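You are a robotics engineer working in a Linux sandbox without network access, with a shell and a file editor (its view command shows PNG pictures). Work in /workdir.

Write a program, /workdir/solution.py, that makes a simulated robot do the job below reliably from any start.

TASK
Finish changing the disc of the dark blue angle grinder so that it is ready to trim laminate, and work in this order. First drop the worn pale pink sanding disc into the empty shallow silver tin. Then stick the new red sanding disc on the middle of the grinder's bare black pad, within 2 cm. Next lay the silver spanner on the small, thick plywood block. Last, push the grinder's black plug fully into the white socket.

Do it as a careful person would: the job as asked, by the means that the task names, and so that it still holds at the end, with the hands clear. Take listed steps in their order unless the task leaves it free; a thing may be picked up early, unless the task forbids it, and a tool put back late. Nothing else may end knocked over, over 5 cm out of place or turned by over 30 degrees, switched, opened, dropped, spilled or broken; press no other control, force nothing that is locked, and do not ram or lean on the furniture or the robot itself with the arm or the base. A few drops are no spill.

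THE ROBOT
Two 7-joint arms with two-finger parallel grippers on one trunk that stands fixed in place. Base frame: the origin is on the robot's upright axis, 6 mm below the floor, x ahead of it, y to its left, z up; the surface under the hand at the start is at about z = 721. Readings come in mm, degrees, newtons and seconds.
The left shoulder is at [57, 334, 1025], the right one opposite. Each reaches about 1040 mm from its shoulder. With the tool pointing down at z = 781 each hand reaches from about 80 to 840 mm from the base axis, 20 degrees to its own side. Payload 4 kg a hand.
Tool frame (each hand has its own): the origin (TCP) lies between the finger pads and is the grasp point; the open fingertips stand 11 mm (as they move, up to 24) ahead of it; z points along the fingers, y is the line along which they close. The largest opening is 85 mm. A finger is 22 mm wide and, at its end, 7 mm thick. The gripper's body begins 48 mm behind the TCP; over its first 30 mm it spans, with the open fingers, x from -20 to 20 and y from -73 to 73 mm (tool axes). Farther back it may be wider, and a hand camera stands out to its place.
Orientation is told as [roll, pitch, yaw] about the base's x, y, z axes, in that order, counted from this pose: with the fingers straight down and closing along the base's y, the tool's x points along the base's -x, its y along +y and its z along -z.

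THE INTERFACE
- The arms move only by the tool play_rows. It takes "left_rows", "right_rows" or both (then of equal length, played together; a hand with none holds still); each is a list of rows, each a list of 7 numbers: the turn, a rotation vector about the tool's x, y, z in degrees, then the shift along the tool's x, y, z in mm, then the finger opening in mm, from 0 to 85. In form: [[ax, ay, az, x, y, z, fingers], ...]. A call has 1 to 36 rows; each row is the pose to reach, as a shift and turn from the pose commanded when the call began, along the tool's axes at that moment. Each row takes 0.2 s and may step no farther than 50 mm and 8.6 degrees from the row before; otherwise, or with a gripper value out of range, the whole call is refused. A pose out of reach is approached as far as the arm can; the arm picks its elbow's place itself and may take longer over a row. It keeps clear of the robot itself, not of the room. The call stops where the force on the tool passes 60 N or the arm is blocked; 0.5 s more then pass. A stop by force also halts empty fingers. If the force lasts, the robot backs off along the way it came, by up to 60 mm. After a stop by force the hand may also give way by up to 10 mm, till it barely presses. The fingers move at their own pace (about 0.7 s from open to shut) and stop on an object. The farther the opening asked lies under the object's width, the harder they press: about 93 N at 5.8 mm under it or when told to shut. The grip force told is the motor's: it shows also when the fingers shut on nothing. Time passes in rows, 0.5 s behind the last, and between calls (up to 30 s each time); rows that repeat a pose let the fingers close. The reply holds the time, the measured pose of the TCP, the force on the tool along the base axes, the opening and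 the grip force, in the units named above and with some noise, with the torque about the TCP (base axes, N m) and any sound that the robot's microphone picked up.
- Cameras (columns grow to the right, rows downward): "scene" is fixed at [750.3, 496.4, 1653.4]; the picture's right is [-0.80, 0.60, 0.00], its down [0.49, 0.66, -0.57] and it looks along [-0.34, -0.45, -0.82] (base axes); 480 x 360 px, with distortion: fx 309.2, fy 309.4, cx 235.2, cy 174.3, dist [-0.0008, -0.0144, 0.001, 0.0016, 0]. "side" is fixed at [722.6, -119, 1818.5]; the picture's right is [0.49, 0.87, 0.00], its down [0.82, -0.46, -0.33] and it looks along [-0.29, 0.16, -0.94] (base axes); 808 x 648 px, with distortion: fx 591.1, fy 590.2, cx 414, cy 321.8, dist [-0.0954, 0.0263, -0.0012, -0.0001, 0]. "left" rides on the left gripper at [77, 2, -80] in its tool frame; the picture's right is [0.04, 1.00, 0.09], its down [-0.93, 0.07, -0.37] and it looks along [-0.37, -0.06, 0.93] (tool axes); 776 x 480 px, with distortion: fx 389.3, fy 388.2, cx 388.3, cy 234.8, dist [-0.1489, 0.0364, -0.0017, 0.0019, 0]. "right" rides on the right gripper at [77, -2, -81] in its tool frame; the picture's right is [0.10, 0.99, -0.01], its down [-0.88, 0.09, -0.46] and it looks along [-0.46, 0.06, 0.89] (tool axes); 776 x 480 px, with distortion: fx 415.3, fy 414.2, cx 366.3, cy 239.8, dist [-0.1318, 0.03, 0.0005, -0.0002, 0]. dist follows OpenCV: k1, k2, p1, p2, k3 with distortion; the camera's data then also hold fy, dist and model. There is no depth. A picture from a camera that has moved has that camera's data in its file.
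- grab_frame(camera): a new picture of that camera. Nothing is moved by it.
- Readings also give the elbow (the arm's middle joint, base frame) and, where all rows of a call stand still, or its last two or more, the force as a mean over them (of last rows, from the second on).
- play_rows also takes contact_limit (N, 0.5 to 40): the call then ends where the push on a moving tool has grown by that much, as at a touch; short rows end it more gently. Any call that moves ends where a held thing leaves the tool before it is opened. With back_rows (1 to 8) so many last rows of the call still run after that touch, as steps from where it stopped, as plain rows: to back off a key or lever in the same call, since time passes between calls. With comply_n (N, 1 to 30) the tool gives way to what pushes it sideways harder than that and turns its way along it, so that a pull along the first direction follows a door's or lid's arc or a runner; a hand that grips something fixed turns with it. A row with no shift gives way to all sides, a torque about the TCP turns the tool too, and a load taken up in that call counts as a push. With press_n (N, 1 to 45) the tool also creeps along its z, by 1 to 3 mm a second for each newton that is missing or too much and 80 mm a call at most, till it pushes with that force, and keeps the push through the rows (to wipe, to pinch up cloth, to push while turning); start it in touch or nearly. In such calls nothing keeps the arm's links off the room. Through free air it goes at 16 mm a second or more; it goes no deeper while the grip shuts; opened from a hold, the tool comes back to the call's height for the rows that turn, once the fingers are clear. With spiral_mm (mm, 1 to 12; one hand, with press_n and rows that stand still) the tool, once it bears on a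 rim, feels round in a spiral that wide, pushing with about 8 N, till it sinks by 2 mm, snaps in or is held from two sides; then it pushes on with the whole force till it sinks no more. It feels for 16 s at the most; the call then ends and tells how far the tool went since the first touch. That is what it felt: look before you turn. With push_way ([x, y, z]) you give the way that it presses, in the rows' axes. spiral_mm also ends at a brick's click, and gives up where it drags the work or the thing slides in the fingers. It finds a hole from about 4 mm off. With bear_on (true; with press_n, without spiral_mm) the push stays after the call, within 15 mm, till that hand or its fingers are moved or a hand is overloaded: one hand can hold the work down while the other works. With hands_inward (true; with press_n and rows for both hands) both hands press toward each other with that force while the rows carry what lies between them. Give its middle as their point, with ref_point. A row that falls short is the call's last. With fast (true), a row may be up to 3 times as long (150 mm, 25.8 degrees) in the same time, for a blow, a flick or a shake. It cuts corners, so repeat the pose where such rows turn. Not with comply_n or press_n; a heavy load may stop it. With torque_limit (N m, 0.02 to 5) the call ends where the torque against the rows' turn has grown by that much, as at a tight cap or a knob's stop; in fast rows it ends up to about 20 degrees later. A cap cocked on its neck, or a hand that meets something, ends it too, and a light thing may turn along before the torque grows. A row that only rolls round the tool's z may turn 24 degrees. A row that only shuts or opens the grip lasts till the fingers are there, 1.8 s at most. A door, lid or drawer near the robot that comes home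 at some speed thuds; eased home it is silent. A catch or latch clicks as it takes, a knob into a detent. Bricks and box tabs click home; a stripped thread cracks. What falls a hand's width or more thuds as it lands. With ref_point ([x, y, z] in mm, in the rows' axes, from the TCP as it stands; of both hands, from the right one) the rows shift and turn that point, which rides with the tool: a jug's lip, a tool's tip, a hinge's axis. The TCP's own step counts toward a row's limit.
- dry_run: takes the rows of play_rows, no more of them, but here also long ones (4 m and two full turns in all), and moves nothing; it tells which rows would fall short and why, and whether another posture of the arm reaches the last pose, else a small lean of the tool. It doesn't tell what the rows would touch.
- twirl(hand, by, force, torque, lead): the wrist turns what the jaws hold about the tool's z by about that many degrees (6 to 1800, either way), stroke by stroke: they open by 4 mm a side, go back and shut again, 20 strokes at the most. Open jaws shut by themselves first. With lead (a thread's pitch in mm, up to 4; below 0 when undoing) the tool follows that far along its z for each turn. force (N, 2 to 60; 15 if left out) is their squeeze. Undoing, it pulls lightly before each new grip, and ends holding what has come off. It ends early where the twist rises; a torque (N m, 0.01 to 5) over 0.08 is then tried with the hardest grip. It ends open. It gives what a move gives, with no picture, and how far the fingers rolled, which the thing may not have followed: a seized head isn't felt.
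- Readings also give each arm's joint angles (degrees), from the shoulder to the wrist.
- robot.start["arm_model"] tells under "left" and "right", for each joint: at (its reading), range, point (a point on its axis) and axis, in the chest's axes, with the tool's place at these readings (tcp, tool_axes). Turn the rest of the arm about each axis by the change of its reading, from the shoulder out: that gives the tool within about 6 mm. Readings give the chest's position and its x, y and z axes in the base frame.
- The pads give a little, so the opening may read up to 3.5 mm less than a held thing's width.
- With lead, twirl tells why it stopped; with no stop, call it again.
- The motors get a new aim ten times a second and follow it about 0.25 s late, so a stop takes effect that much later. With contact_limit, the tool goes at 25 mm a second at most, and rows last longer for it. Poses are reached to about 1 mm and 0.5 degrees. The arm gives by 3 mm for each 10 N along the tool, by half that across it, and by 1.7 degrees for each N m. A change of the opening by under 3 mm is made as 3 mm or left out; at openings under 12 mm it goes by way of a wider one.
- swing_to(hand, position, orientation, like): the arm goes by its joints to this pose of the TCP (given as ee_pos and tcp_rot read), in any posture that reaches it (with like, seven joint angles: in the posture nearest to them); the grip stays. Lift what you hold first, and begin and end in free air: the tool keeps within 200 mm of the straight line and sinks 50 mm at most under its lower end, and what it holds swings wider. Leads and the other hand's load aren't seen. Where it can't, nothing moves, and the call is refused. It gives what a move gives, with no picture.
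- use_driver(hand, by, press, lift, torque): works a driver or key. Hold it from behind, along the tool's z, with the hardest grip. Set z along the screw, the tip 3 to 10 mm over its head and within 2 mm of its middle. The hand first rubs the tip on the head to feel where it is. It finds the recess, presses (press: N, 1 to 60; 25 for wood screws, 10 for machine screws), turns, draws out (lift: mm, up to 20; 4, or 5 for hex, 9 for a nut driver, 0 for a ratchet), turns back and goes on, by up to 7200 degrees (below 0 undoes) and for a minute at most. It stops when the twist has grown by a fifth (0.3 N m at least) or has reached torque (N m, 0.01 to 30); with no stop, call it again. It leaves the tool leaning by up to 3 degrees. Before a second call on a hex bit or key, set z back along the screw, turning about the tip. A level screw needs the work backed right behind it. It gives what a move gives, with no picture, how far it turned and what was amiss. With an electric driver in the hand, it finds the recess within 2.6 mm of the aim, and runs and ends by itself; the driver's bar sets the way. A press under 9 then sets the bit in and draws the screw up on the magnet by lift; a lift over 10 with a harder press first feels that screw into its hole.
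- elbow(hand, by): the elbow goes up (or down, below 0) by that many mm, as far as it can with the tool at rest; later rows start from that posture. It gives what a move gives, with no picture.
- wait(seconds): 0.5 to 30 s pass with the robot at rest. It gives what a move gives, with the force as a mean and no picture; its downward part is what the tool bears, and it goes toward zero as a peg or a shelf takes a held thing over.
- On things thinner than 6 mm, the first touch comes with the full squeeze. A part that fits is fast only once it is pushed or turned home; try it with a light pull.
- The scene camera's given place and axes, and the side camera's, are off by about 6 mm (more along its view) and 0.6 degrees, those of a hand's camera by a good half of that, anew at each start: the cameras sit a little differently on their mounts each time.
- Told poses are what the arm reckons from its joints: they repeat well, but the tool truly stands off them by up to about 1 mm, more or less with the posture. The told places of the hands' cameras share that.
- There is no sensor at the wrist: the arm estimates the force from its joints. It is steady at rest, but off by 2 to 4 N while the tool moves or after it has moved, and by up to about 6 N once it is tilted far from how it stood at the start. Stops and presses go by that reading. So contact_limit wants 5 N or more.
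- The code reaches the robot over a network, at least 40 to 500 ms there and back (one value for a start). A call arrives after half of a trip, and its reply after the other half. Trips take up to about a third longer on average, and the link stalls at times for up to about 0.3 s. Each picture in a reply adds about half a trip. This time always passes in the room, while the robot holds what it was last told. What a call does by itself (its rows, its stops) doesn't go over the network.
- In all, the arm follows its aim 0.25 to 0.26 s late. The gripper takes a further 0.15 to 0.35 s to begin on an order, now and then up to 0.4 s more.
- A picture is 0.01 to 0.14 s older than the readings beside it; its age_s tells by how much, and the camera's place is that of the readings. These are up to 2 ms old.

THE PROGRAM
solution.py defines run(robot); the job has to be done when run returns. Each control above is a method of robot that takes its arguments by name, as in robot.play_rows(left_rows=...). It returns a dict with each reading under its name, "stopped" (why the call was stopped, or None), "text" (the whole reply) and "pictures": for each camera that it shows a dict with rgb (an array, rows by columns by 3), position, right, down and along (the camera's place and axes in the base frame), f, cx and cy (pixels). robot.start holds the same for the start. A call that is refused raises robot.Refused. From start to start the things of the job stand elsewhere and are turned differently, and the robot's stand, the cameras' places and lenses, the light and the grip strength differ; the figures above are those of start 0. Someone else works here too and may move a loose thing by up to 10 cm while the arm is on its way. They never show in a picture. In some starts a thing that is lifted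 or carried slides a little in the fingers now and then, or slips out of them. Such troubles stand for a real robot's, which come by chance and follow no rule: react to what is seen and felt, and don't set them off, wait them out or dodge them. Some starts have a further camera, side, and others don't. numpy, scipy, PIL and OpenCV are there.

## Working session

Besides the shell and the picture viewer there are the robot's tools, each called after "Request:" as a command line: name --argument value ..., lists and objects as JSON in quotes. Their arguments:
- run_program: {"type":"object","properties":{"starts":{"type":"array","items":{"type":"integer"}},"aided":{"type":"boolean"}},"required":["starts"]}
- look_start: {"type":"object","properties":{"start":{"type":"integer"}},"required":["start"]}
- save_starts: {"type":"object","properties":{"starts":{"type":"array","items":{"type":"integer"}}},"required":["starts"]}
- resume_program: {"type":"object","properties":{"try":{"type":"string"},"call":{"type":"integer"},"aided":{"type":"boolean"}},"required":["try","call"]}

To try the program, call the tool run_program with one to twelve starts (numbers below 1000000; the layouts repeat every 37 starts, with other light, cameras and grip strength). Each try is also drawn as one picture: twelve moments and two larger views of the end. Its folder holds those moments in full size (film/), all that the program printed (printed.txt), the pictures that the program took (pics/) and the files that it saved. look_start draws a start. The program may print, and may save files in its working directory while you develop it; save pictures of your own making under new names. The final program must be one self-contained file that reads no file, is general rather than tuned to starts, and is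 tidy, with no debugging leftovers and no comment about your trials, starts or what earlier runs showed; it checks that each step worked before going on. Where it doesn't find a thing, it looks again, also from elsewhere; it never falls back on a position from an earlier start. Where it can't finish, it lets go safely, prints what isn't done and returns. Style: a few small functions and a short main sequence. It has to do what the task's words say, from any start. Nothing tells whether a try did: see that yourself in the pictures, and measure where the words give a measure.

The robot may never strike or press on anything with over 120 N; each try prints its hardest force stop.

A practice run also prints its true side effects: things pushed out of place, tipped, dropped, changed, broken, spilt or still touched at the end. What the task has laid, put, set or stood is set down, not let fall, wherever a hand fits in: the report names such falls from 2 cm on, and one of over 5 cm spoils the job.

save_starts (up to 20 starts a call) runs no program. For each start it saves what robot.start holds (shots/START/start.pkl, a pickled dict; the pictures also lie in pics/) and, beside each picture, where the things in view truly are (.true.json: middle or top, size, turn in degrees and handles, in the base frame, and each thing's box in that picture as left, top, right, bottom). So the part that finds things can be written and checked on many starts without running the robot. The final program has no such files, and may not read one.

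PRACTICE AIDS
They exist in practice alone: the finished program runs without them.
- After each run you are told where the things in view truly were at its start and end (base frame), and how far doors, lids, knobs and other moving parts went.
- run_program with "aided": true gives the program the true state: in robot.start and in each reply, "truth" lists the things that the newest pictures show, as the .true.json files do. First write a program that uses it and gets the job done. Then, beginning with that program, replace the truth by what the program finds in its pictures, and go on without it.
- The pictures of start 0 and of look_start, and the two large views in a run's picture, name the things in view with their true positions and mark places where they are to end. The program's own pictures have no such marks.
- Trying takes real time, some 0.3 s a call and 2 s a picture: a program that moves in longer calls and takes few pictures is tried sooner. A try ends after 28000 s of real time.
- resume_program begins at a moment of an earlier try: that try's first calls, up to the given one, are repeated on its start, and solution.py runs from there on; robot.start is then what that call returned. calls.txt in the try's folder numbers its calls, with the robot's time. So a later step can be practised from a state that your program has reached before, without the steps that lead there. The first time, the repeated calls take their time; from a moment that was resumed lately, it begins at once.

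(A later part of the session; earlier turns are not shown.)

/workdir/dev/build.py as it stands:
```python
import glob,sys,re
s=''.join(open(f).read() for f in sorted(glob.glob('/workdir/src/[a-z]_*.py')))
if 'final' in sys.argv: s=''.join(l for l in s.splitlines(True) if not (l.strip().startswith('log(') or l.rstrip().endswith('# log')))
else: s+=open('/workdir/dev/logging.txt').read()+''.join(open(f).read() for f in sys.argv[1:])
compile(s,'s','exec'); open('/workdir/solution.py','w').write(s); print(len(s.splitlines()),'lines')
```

View /tmp/ends78.png

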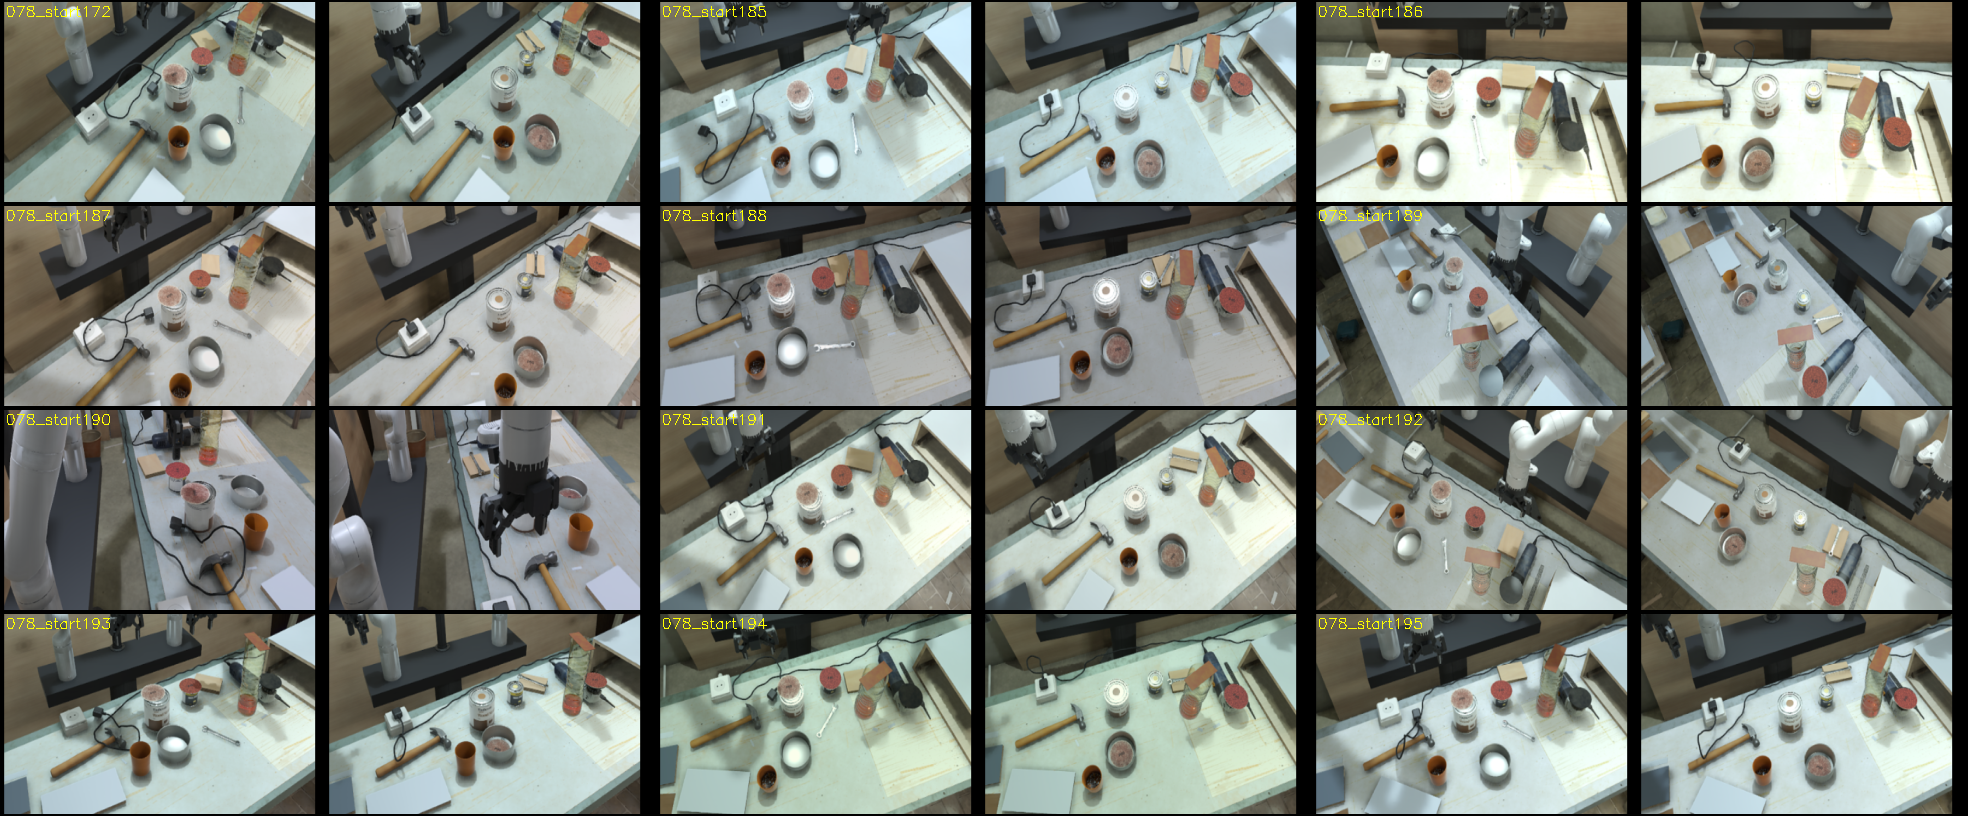

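View /workdir/runs/078_start188/film.png

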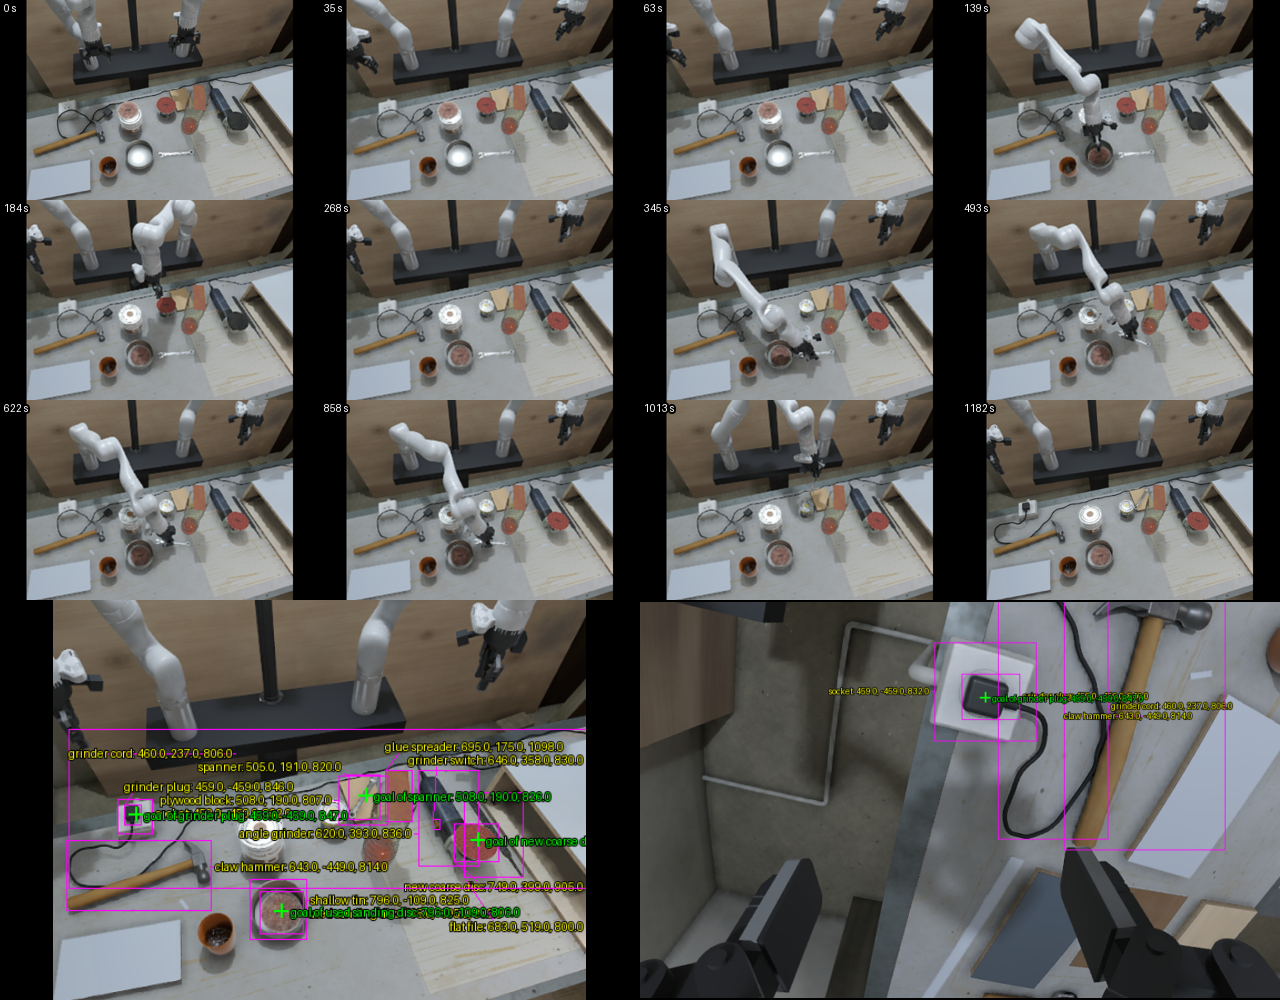

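```bash
cd /workdir; ls runs/078_start190/film runs/078_start188/pics | head -80; cat dev/pics.py; cat dev/fake.py | head -60; cat dev/ff.sh
```

```text
runs/078_start188/pics:
000_left.json
000_left.png
000_right.json
000_right.png
000_scene.json
000_scene.png
000_side.json
000_side.png
010_left.json
010_left.png
012_left.json
012_left.png
014_left.json
014_left.png
017_left.json
017_left.png
019_left.json
019_left.png
022_left.json
022_left.png
024_left.json
024_left.png
027_left.json
027_left.png
030_left.json
030_left.png
032_right.json
032_right.png
034_right.json
034_right.png
037_right.json
037_right.png
039_right.json
039_right.png
042_right.json
042_right.png
044_right.json
044_right.png
047_right.json
047_right.png
049_right.json
049_right.png
052_right.json
052_right.png
055_right.json
055_right.png
057_right.json
057_right.png
060_right.json
060_right.png
064_right.json
064_right.png
076_right.json
076_right.png
079_right.json
079_right.png
085_right.json
085_right.png
087_right.json
087_right.png
091_right.json
091_right.png
095_left.json
095_left.png
097_left.json
097_left.png
100_left.json
100_left.png
103_left.json
103_left.png
115_left.json
115_left.png
124_left.json
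124_left.png
126_left.json
126_left.png
129_left.json
129_left.png
143_left.json
import sys
from common import *
run=sorted(glob.glob(f'/workdir/runs/*_start{sys.argv[1]}' if '_' not in sys.argv[1] else '/workdir/runs/%03d_start%d'%tuple(map(int,sys.argv[1].split('_')))))[-1]
fs=[f for f in sorted(glob.glob(run+'/pics/*.png')) if not os.path.basename(f).startswith('000')]
idx=[i for a in sys.argv[2].split(',') for i in (range(int(a.split('-')[0]),int(a.split('-')[1])+1) if '-' in a else [int(a)]) if i<len(fs)]
cols=int(sys.argv[3]) if len(sys.argv)>3 else 3
print(run,len(fs),'pictures'); w=min(776,1560//cols)
sheet([cv2.imread(fs[i])[:,:,::-1] for i in idx],cols,'/tmp/a.png',[f'{i}:'+os.path.basename(fs[i])[:-4] for i in idx],(w,w*480//776))
# reachability of the planned moves on all layouts, with a kinematic stand-in for the robot
exec(open('/workdir/dev/lab.py').read())
VERB='-v' in sys.argv
OUT=[]
def log(*a):
    if a[0] in('choose','TROUBLE'):
        import inspect as I
        names=[f.function for f in I.stack()[1:7]]
        who=[n for n in names if n not in('choose','travel','approach')][0]
        OUT.append((who,a))
        if VERB: print('  ',who,*a)
class Robot:
    class Refused(Exception): pass
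    def __init__(s,d): s.start=d; s.st=dict(d); s.m={h:Arm(s,h) for h in('left','right')}; s.rows=0; s.calls=0; s.w=1.2
    def put(s,h,p,q):
        s.st[h+'_ee_pos']=p[:3]; s.st[h+'_tcp_rot']=Rotation.from_matrix(axes_of(p)@FINGERS_DOWN).as_euler('xyz',degrees=True); s.st[h+'_joint angles']=q; s.m[h].pose=p; s.m[h].joints=q
    def play_rows(s,**k):
        h='left' if 'left_rows' in k else 'right'; rows=np.array(k[h+'_rows']); m=s.m[h]; A=axes_of(m.pose); p0=p=m.pose; q=m.joints[None]; assert len(rows)<=36,len(rows)
        last=np.zeros(7); far=-(A@rows[-1,3:6])[2]; hit='contact_limit' in k and (abs(far-30)<.1 or abs(far-10)<.1)
        if 'spiral_mm' in k: p0=shifted(p0,-25*UP)
        for r in rows:
            assert np.linalg.norm(r[3:6]-last[3:6])<50 and np.linalg.norm(turn_of(turn(last[:3]).T@turn(r[:3])))<8.6; last=r
            p=pose_from(p0[:3]+A@r[3:6],A@turn(r[:3]),p[5]); q,_,miss=m.follow(q,p[None])
            if hit and np.linalg.norm(r[3:6])>(17 if far>20 else 1): break
        s.rows+=len(rows); s.calls+=1
        s.put(h,p,q[0]); s.st[h+'_width']=rows[-1,6] or s.w; s.st['heard']='snap'; s.st['stopped']='touch' if hit else None
        return dict(s.st)
    def swing_to(s,hand,position,orientation,like):
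        m=s.m[hand]; q=np.array([like],float); pl,ax,_,_=m.forward(q)
        for p in np.linspace(pose_from(pl[0],ax[0],0),m.pose,20): q,_,_=m.follow(q,p[None])
        OUT.append(('swing',('TROUBLE',str(m.joints[:3].round())))); s.put(hand,m.pose,q[0]); return dict(s.st)
def explain(arm,route,posts):
    q,last=arm.joints[None],arm.pose
    for leg,goal in enumerate(route):
        G=[];M=[];Q=[]
        for p in np.linspace(last,goal,14)[1:]:
            q,pts,miss=arm.follow(q,p[None]); c,rad=arm.balls(p[None],pts,0<leg<=TRANSIT); g=(gaps(c,posts)-rad[:,None])[0]; G.append((round(float(g.min())),*map(int,np.unravel_index(g.argmin(),g.shape)))); M.append(miss[0]); Q.append(q[0])
        print('      leg',leg,goal.round(),'gap,ball,post',min(G),np.round(posts[min(G)[2]]),'miss %.0f'%max(M),q[0].round(),'minq2 %.0f'%np.min(Q,0)[1])
        last=goal
choose0=Arm.choose; touch0=Arm.touch
def choose(arm,options,posts,bench,budget):
    options=list(options)
    try: return choose0(arm,options,posts,bench,budget)
    except Trouble:
        if '-k' in sys.argv: sys.argv.remove('-k')
        elif '-x' in sys.argv:
            print(len(options),"options",{tuple(by_point(p[-1],-TIP*UP)[:2].round().tolist()) for c,p in options})
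            G=np.array([p for c,p in options]); D=np.array([[*t,*p] for p in G for t in arm.transits(p[0],[0],[0],[540],[[0,1]])]); H=np.array([c for c,p in options])+arm.rate(D,posts,TRANSIT).reshape(len(G),-1).min(1); print('hopes',np.sort(H)[:8].round())
            g,p=arm.debug; m=np.minimum(g.min(1),p).reshape(len(G),-1).max(1)
            R=np.array([[*t,*p] for p in G[np.argsort(-m)[:8]] for t in arm.transits(p[0],(bench+100,bench+180,bench+270,1130))]); arm.rate(R,posts); g,p=arm.debug
            for i in {np.minimum(g.min(1),p).argmax()}: print('   route',g[i].min(),p[i]); explain(arm,R[i],posts)
            sys.exit()
        raise
Arm.choose=choose
def tilt_of(s):
    f=f'/workdir/data/{s}.plug'
    return pickle.load(open(f,'rb')) if os.path.exists(f) else None
for s in [int(a) for a in sys.argv[1:] if a.isdigit()] or range(37):
    d,T=load(s); OUT.clear(); t0=time.time()
    if os.path.exists(f'/workdir/data/{s}.pkl'): T={**pickle.load(open(f'/workdir/data/{s}.pkl','rb'))[11]['truth'],**T}
export OMP_NUM_THREADS=1 OPENBLAS_NUM_THREADS=1
(python3 fake.py $(seq 0 17) > /tmp/f1 2>&1 &  python3 fake.py $(seq 18 36) > /tmp/f2 2>&1; wait); cat /tmp/f1 /tmp/f2 | cut -c1-200
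```

View /workdir/runs/078_start190/film.png

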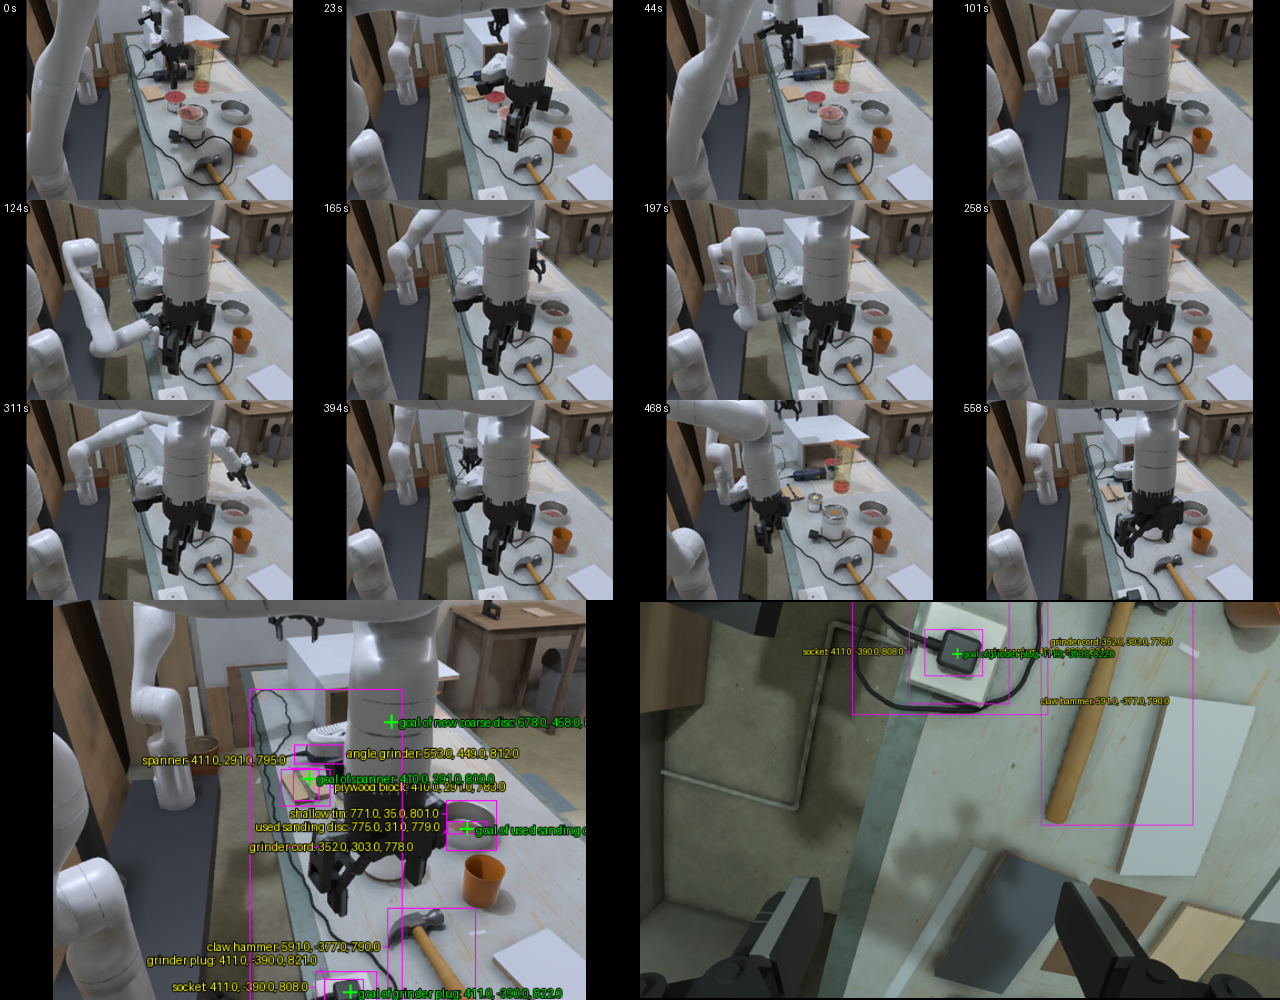

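```bash
cd /workdir; sed -n 58,120p dev/fake.py; ls shots | sort -n | tr '\n' ' '; nproc; cat dev/lab.py | head -40
```

```text
for s in [int(a) for a in sys.argv[1:] if a.isdigit()] or range(37):
    d,T=load(s); OUT.clear(); t0=time.time()
    if os.path.exists(f'/workdir/data/{s}.pkl'): T={**pickle.load(open(f'/workdir/data/{s}.pkl','rb'))[11]['truth'],**T}
    d0=dict(d); d0.update({k:v for k,v in load(0)[0].items() if k.startswith(('left','right','arm_model','chest'))})
    r=Robot(d0); shop=Shop(r); shop.bench=T['plywood block']['foot_top_z'][0]; shop.scale=sc=T['grinder pad face']['size'][0]/100
    def th(k,n,scale=None,dz=0): t=T[n]; return Thing(k,top(t)+dz*UP,turn(UP*t['yaw']),scale or t['size'][0]/np.ptp(k.outline[:,0]))
    for k,n in((PAD,'grinder pad face'),(WORN,'used sanding disc'),(NEW,'new coarse disc'),(TIN,'shallow tin'),(TUB,'amber screw tub'),(BOTTLE,'cut-off glue bottle'),(BLOCK,'plywood block'),(SOCKET,'socket')):
        if n in T: shop.things[k]=th(k,n)
    shop.things[SPANNER]=th(SPANNER,'spanner',dz=-5); p=th(PLUG,'grinder plug',sc); pp=tilt_of(s)
    shop.things[PLUG]=p._replace(place=np.r_[p.place[:2],shop.bench+30*sc]) if pp is None else p._replace(place=pp[0],axes=pp[1])
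    shop.things[GRINDER]=Thing(GRINDER,shop.things[PAD].place-130*heading(T['socket']['yaw']-90),np.eye(3),1)
    if 'wood stain tin' not in T: t=T['used sanding disc']; T['wood stain tin']=dict(t,centre=t['centre']+20*sc*heading(T['socket']['yaw']-80),size=np.multiply(t['size'],1.085))
    if 'small wax polish tin' not in T: t=T['new coarse disc']; T['small wax polish tin']=dict(t,size=np.multiply(t['size'],.72))
    shop.stands={WORN:th(WORN,'wood stain tin'),NEW:th(NEW,'small wax polish tin')}
    for a in sys.argv:
        if a.startswith('-m'):
            rng=np.random.default_rng([s,int(a[2:])]); k=(SPANNER,TIN,BLOCK)[int(a[2:])%3]; t=shop.things[k]
            P=[q for o in shop.things if o not in(k,PAD) for q in shop.posts_of(o)]+[x.post() for x in shop.stands.values()]
            while True:
                n=t._replace(place=t.place+rng.uniform(60,100)*heading(rng.uniform(0,360)))
                if int(a[2:])>=30: n=t._replace(place=t.place+((shop.things[BLOCK].place-t.place)*rng.uniform(0,1)+rng.uniform(0,70)*heading(rng.uniform(0,360)))*[1,1,0],axes=turn(UP*rng.uniform(0,360)))
                if gaps(n.outline()[0]*[1,1,0]+(shop.bench+3)*UP,P).min()>(1 if int(a[2:])>=30 else 8) and n.place[0]>shop.things[SOCKET].place[0]-20: break
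            shop.things[k]=n; print(k.name,n.place[:2].round(),end=' ')
    if '-42' in sys.argv: shop.things[SPANNER]=shop.things[SPANNER]._replace(place=shop.things[SPANNER].place+[85,21,0])
    for a in shop.arms: a.go(pose_at([450,a.side*450,1140],a.side*30),pose_at([400,a.side*500,1140],a.side*30))
    STEPS[0]=('s',lambda s:0); shop.views=[]; shop.look=lambda arm:Thing(0,by_point(arm.pose,[-77,0,80])[:3],0,0); has_stayed=lambda *a:True; rim_under=lambda d,g,v:g[0]
    def loc(kind,*a):
        r.w={SPANNER:14,PLUG:34*sc,SOCKET:34*sc}.get(kind,1.2); return shop.things[kind]
    shop.locate=loc; seen=set()
    def touch(arm,pose,force=6):
        v=(pose-arm.pose)[:3]; t=shop.things[SPANNER]
        if force==8:
            rr=(by_point(arm.pose,-TIP*UP)[:3]-t.place)@t.axes[:,0]*t.axes[:,0]; v=v-10*unit(v); w=np.cross(rr,v)/(3000+rr@rr)
            shop.things[SPANNER]=t._replace(place=t.place+v-np.cross(w,rr),axes=turn(np.degrees(np.arctan(w))*UP)@t.axes); OUT.append(('push',('T',str(v[:2].round())+' w%.0f'%np.degrees(w[2]))))
        return touch0(arm,pose,force)
    Arm.touch=touch
    def arrived(shop,arm,t):
        if np.linalg.norm((t.place-shop.things[{WORN:TIN,NEW:PAD,SPANNER:BLOCK,PLUG:SOCKET}[t.kind]].place)[:2])<30:
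            if t.kind is NEW: shop.things[NEW]=t._replace(place=shop.things[PAD].place+UP)
            if t.kind is WORN: shop.things[WORN]=t._replace(place=shop.things[TIN].place-45*UP)
            return True
        seen.add(t.kind)
    in_tin=on_pad=on_block=in_socket=arrived
    if '-s' in sys.argv:
        STEPS[1]=STEPS[2]=STEPS[4]=STEPS[0]; shop.things[WORN]=shop.things[WORN]._replace(place=shop.things[TIN].place-45*UP); shop.things[NEW]=shop.things[NEW]._replace(place=shop.things[PAD].place+UP)
    Shop0=Shop; Shop=lambda r:shop; run(r); Shop=Shop0
    print(s,'rows',r.rows,'calls',r.calls,'%.0fs'%(time.time()-t0),'look max',max(int(a[3][5:]) for w,a in OUT if w=='look_at'),'|','|'.join(w[:7]+' '+(a[3][5:]+' '+a[4].replace('gap ','g').replace('play ','p') if a[0]=='choose' else '!'+a[1]) for w,a in OUT if w not in('look_at','park','swing') and (a[0]!='choose' or int(a[3][5:])>65)),flush=True)
0 1 2 3 4 5 6 7 8 9 10 11 12 13 14 15 16 17 18 19 20 21 22 23 24 25 26 27 28 29 30 31 32 33 34 35 36 37 38 39 1000 1001 1002 1003 1004 1005 1006 1007 1008 1009 1010 1011 1012 1013 1032 1069 1106 1143 1180 1217 2
from common import *
import sys,time
np.set_printoptions(suppress=True,linewidth=200,precision=2)
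LOG={}
def log(k,*a): LOG[k]=a
for f in sorted(glob.glob('/workdir/src/[a-z]_*.py')): exec(compile(open(f).read(),f,'exec'))
class FA:
    def __init__(s,h): s.hand=h; s.camera_error=np.zeros(6)
def ids(): return [int(a) for a in sys.argv[1:] if a.isdigit()] or sorted(int(os.path.basename(f)[:-4]) for f in glob.glob('/workdir/data/*.pkl'))
def data(s,cal=True):
    S=pickle.load(open(f'/workdir/data/{s}.pkl','rb')); arms={h:FA(h) for h in('left','right')}; V=[]
    cf=f'/workdir/data/{s}.cal'; c=pickle.load(open(cf,'rb')) if cal and os.path.exists(cf) else None
    for p in S:
        a=arms[p['hand']]; a.pose=p['pose']; a.width=p['width']; p['rgb']=cv2.imdecode(p['png'],1)
        if c: a.camera_error=c[p['hand']]
        v=View(a,p); v.tag=p['tag']; v.rgb=p['rgb']; v.truth=p['truth']; v.pose=p['pose']; v.pic=p; V.append(v)
    sv=[v for v in V if v.tag=='survey']
    if not c:
        z=calibrate(sv,list(arms.values())); c={h:a.camera_error for h,a in arms.items()}; c['z']=z; pickle.dump(c,open(cf,'wb'))
        for v in V: v.correct(v.arm.camera_error)
    return sv,V,sv[-1].truth,c['z']
def top(t): return np.array(t['top'] if 'top' in t else [*t['centre'][:2],t['foot_top_z'][1]],float)
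def posts(T,z,skip=()):
    P=[]
    for n in ('used sanding disc','new coarse disc','shallow tin','wood stain tin','small wax polish tin','cut-off glue bottle'):
        if n in T and n not in skip: t=T[n]; P.append([*t['centre'][:2],t['foot_top_z'][0],t['foot_top_z'][1],t['size'][0]/2+3])
    return P
def draw(v,f,half=55,out=240,rgb=None):
    u,w=v.project(f.place); h=half*v.lens[0,0]/((f.place-v.place)@v.axes[:,2]); k=out/(2*h)
    im=cv2.warpAffine(v.rgb,np.array([[k,0,out/2-k*u],[0,k,out/2-k*w]]),(out,out),flags=cv2.INTER_CUBIC)
    P,_,off,st=trace_edges(f,v,1)
    for p,o,a in zip((v.project(P)-[u,w])*k+out/2,off,st): cv2.circle(im,(int(p[0]+.5),int(p[1]+.5)),1,(0,255,0) if a>.5 and abs(o)<1.2 else (255,0,0),-1)
    return im
def rundir(r):
    return sorted(glob.glob(f'/workdir/runs/*_start{r}' if '_' not in str(r) else '/workdir/runs/%03d_start%d'%tuple(map(int,r.split('_')))))[-1]
def meta(r): return pickle.load(open(rundir(r)+'/meta.pkl','rb'))
def rviews(r,idx=None):
    run=rundir(r); S=meta(r)
    fs=[f for f in sorted(glob.glob(run+'/pics/*.png'),key=lambda f:int(os.path.basename(f).split('_')[0])) if not os.path.basename(f).startswith('000')]
    V=[]
```

```bash
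cd /workdir/dev; python3 pics.py 78_188 36,39,42,45,47,49,51,53,55,57,59,61,63,64,65,66 4
```

```text
/workdir/runs/078_start188 84 pictures
```

View /tmp/a.png

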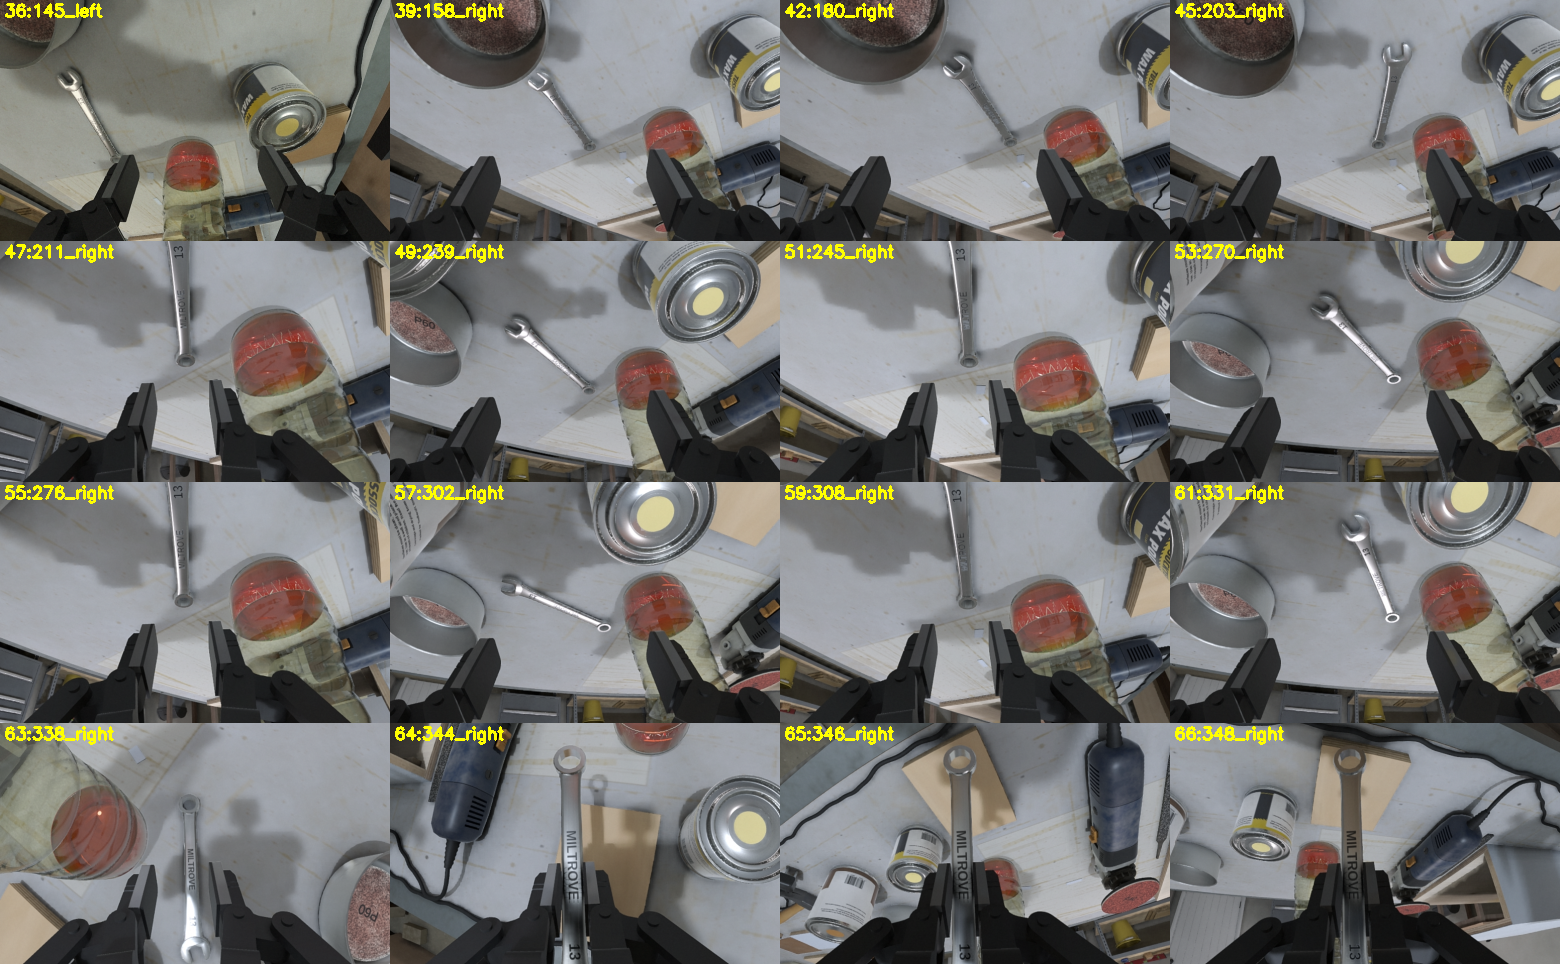

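Request:
save_starts --starts '[188,193,190,187,172,169,114,119]'

```text
shots/188: start.pkl, pics/000_scene.true.json, pics/000_right.true.json, pics/000_left.true.json, pics/000_side.true.json
shots/193: start.pkl, pics/000_scene.true.json, pics/000_right.true.json, pics/000_left.true.json, pics/000_side.true.json
shots/190: start.pkl, pics/000_scene.true.json, pics/000_right.true.json, pics/000_left.true.json, pics/000_side.true.json
shots/187: start.pkl, pics/000_scene.true.json, pics/000_right.true.json, pics/000_left.true.json, pics/000_side.true.json
shots/172: start.pkl, pics/000_scene.true.json, pics/000_right.true.json, pics/000_left.true.json, pics/000_side.true.json
shots/169: start.pkl, pics/000_scene.true.json, pics/000_right.true.json, pics/000_left.true.json, pics/000_side.true.json
shots/114: start.pkl, pics/000_scene.true.json, pics/000_right.true.json, pics/000_left.true.json, pics/000_side.true.json
shots/119: start.pkl, pics/000_scene.true.json, pics/000_right.true.json, pics/000_left.true.json, pics/000_side.true.json
```

```bash
cd /workdir/dev; export OMP_NUM_THREADS=1; timeout 550 python3 fake.py 188 -s -v 2>&1 | grep -v look_at | cut -c1-200
```

```text
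   bring TROUBLE spanner the left arm has no free way there
   reach_over choose left [837.  63. 905.  13. -38. -13.] cost 137 gap 10 (5) play 11
   bring TROUBLE spanner the left arm has no free way there
   reach_over choose left [791.  15. 902.  -3. -24. 174.] cost 42 gap 14 (13) play 17
   take_spanner choose left [731.  73. 914.  18. -16.  48.] cost 127 gap 3 (6) play 24
   lay_spanner choose left [499. 194. 932. -11. -22. -26.] cost 86 gap 2 (6) play 22
   park choose left [ 420.  480. 1140.    0.   -0.   70.] cost 0 gap 49 (13) play 23
188 rows 688 calls 52 13s look max 196 | bring !spanner|reach_o 137 g10 (5) p11|push ![-45.   5.] w-0|bring !spanner|push ![-80.   8.] w-42|take_sp 127 g3 (6) p24|lay_spa 86 g2 (6) p22
```

```bash
cd /workdir; python3 dev/build.py; cd dev; export OMP_NUM_THREADS=1 OPENBLAS_NUM_THREADS=1; nohup sh -c 'for m in 0 3 6 9 12 15 18 21 24 27; do python3 fake.py 188 193 190 187 172 114 119 3 8 -s -m$m; done' > /tmp/stress0.txt 2>&1 &
```

```text
1364 lines
```

Request:
run_program --starts '[188]'

```text
start 188: the program ran to its end; ended at 644 s after 253 calls; force stops 0; side effects: none; picture: runs/080_start188/film.png
truly, at the start (base frame, mm): used sanding disc middle [591.0, -128.0, 923.0], turned 93.0 degrees; shallow tin middle [796.0, -109.0, 825.0], turned -94.0 degrees; new coarse disc middle [570.0, 77.0, 878.0], turned 93.0 degrees; grinder pad face top [747.0, 400.0, 904.0], turned 93.0 degrees; spanner middle [819.0, 72.0, 802.0], turned -96.0 degrees; plywood block middle [508.0, 190.0, 807.0], turned -176.0 degrees; grinder plug middle [527.0, -239.0, 820.0], turned 35.0 degrees; socket middle [459.0, -459.0, 832.0], turned 93.0 degrees; glue spreader middle [695.0, 175.0, 1098.0], turned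 164.0 degrees; grinder cord middle [455.0, 258.0, 806.0]; cut-off glue bottle middle [695.0, 175.0, 948.0], turned 139.0 degrees; small wax polish tin middle [570.0, 77.0, 838.0], turned 93.0 degrees; wood stain tin middle [614.0, -121.0, 860.0], turned 93.0 degrees; claw hammer middle [643.0, -449.0, 814.0], turned 100.0 degrees; grinder switch middle [646.0, 358.0, 830.0], slid to 0.0 (shut 0.0, open 12.0); angle grinder middle [620.0, 393.0, 836.0], turned 3.0 degrees
truly, at the end (base frame, mm): used sanding disc middle [796.0, -109.0, 803.0], turned 102.0 degrees; shallow tin middle [796.0, -109.0, 825.0], turned -94.0 degrees; new coarse disc middle [749.0, 401.0, 905.0], turned 68.0 degrees; grinder pad face top [747.0, 400.0, 904.0], turned 98.0 degrees; spanner middle [824.0, 138.0, 802.0], turned -132.0 degrees; plywood block middle [508.0, 190.0, 807.0], turned -176.0 degrees; grinder plug middle [527.0, -239.0, 820.0], turned 35.0 degrees; socket middle [459.0, -459.0, 832.0], turned 93.0 degrees; angle grinder middle [620.0, 393.0, 836.0], turned 3.0 degrees; grinder cord middle [455.0, 258.0, 806.0]; grinder switch middle [646.0, 358.0, 830.0], slid to 0.0 (shut 0.0, open 12.0); glue spreader middle [695.0, 175.0, 1098.0], turned 164.0 degrees; grinder pad middle [747.0, 400.0, 898.0], turned to 4.8 degrees (shut 0.0, open 360.0); claw hammer middle [643.0, -449.0, 814.0], turned 100.0 degrees; flat file middle [683.0, 519.0, 800.0], turned -174.0 degrees
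truly, parts that move: grinder switch slides from 0 (shut) to 12 (open) mm: 0 at the start, 0 to 0 on the way, 0 at the end; grinder pad turns from 0 (shut) to 360 (open) degrees: 0 at the start, 0 to 4.8 on the way, 4.8 at the end
spanner the left arm has no free way there
spanner the right arm has no free way there
spanner the right arm has no free way there
spanner the right arm has no free way there
spanner the right arm has no free way there
spanner the right arm has no free way there
spanner the right arm has no free way there
spanner the right arm has no free way there
spanner the right arm has no free way there
Not done: spanner onto the block, plug into the socket (the right arm has no free way there).
```

```bash
cd /workdir; cp final_d.py solution.py; grep -vE "find |stayed" runs/079_start188/log.txt | sed -n '/pressed/,/on block/p' | cut -c1-150 | grep -vE "^ *[0-9]+ c[0-9]+ p[0-9]+    (\.|load)"; cut -c1-260 /tmp/stress0.txt | awk -F'!' 'NF>4 || /Not done/'; wc -l /tmp/stress0.txt
```

```text
spanner [795. 156.] Not done: spanner onto the block, s (the spanner did not get there).
188 rows 1622 calls 122 39s look max 299 | bring !spanner|reach_o 95 g13 (12) p24|push ![ 5. 45.] w-0|bring !spanner|bring !spanner|bring !spanner|bring !spanner|reach_o 245 g-0 (12) p12|push ![ 8. 80.] w0|bring !spanner|bring !spanner|bring !spanner
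spanner [860. 203.] 190 rows 1024 calls 82 25s look max 251 | bring !spanner|bring !spanner|bring !spanner|reach_o 229 g-2 (13) p30|push ![-79.  13.] w-0|bring !spanner|reach_o 233 g-3 (13) p27|push ![ -7. -44.] w0|take_sp 84 g8 (13) p22
spanner [793.  18.] 172 rows 770 calls 58 55s look max 182 | bring !spanner|push ![-39. -22.] w-0|take_sp 126 g1 (13) p21|bring !spanner|reach_o 91 g2 (13) p31|push ![-69. -40.] w42
spanner [894.  81.] 188 rows 1167 calls 88 58s look max 367 | bring !spanner|bring !spanner|reach_o 172 g6 (13) p12|push ![-80.   8.] w-0|bring !spanner|reach_o 141 g11 (12) p12|push ![-45.   5.] w-0|take_sp 126 g3 (13) p8|bring !spanner|push ![-45.   5.] w-23
spanner [824.  81.] 172 rows 691 calls 52 16s look max 309 | bring !spanner|reach_o 133 g1 (13) p25|push ![-69. -40.] w-0|bring !spanner|push ![-69. -40.] w-0|lay_spa 148 g-1 (13) p20
spanner [810. 166.] Not done: spanner onto the block, s (the spanner did not get there).
114 rows 1660 calls 131 40s look max 273 | bring !spanner|reach_o 136 g13 (13) p3|push ![ 5. 45.] w-0|bring !spanner|bring !spanner|bring !spanner|bring !spanner|reach_o 137 g11 (12) p11|push ![-45.   5.] w-23|bring !spanner|bring !spanner|bring !spanner
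spanner [792. 129.] Not done: spanner onto the block, s (the spanner did not get there).
3 rows 1277 calls 116 40s look max 279 | bring !spanner|bring !spanner|bring !spanner|reach_o 171 g6 (6) p7|push ![ 8. 80.] w0|bring !spanner|bring !spanner|reach_o 115 g12 (11) p21|push ![ 5. 45.] w-0|bring !spanner|bring !spanner|bring !spanner
spanner [774. 151.] Not done: spanner onto the block, s (the spanner did not get there).
188 rows 1574 calls 130 39s look max 302 | bring !spanner|reach_o 132 g4 (12) p25|push ![ 5. 45.] w-0|bring !spanner|bring !spanner|bring !spanner|bring !spanner|reach_o 136 g5 (11) p13|push ![ 5. 45.] w-0|bring !spanner|bring !spanner|reach_o 229 g-2 (10) p6|
spanner [857. 203.] 190 rows 1483 calls 115 35s look max 251 | bring !spanner|bring !spanner|bring !spanner|reach_o 216 g-1 (13) p30|push ![-79.  13.] w-0|bring !spanner|bring !spanner|reach_o 257 g2 (11) p4|push ![ -7. -44.] w0|bring !spanner|reach_o 132 g9 (
spanner [787. 106.] 172 rows 610 calls 50 11s look max 100 | bring !spanner|reach_o 82 g13 (13) p32|push ![-69. -40.] w0|bring !spanner|reach_o 86 g9 (13) p19|push ![-69. -40.] w-0
spanner [833. 141.] 114 rows 1526 calls 113 67s look max 250 | bring !spanner|bring !spanner|reach_o 144 g12 (12) p4|push ![-80.   8.] w-42|bring !spanner|take_sp 202 g-2 (12) p33|bring !spanner|reach_o 71 g11 (12) p32|push ![30. 33.] w-0|bring !spanner|reach_
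spanner [773. 112.] Not done: spanner onto the block, s (the spanner did not get there).
188 rows 1854 calls 145 137s look max 223 | bring !spanner|bring !spanner|bring !spanner|take_sp 80 g15 (13) p14|bring !spanner|reach_o 69 g13 (12) p18|push ![45. -5.] w23|bring !spanner|reach_o 73 g14 (13) p20|push ![-77. -22.] w-42|bring !spanner|push ![ 42.
37 /tmp/stress0.txtgrep: runs/079_start188/log.txt: No such file or directory
```

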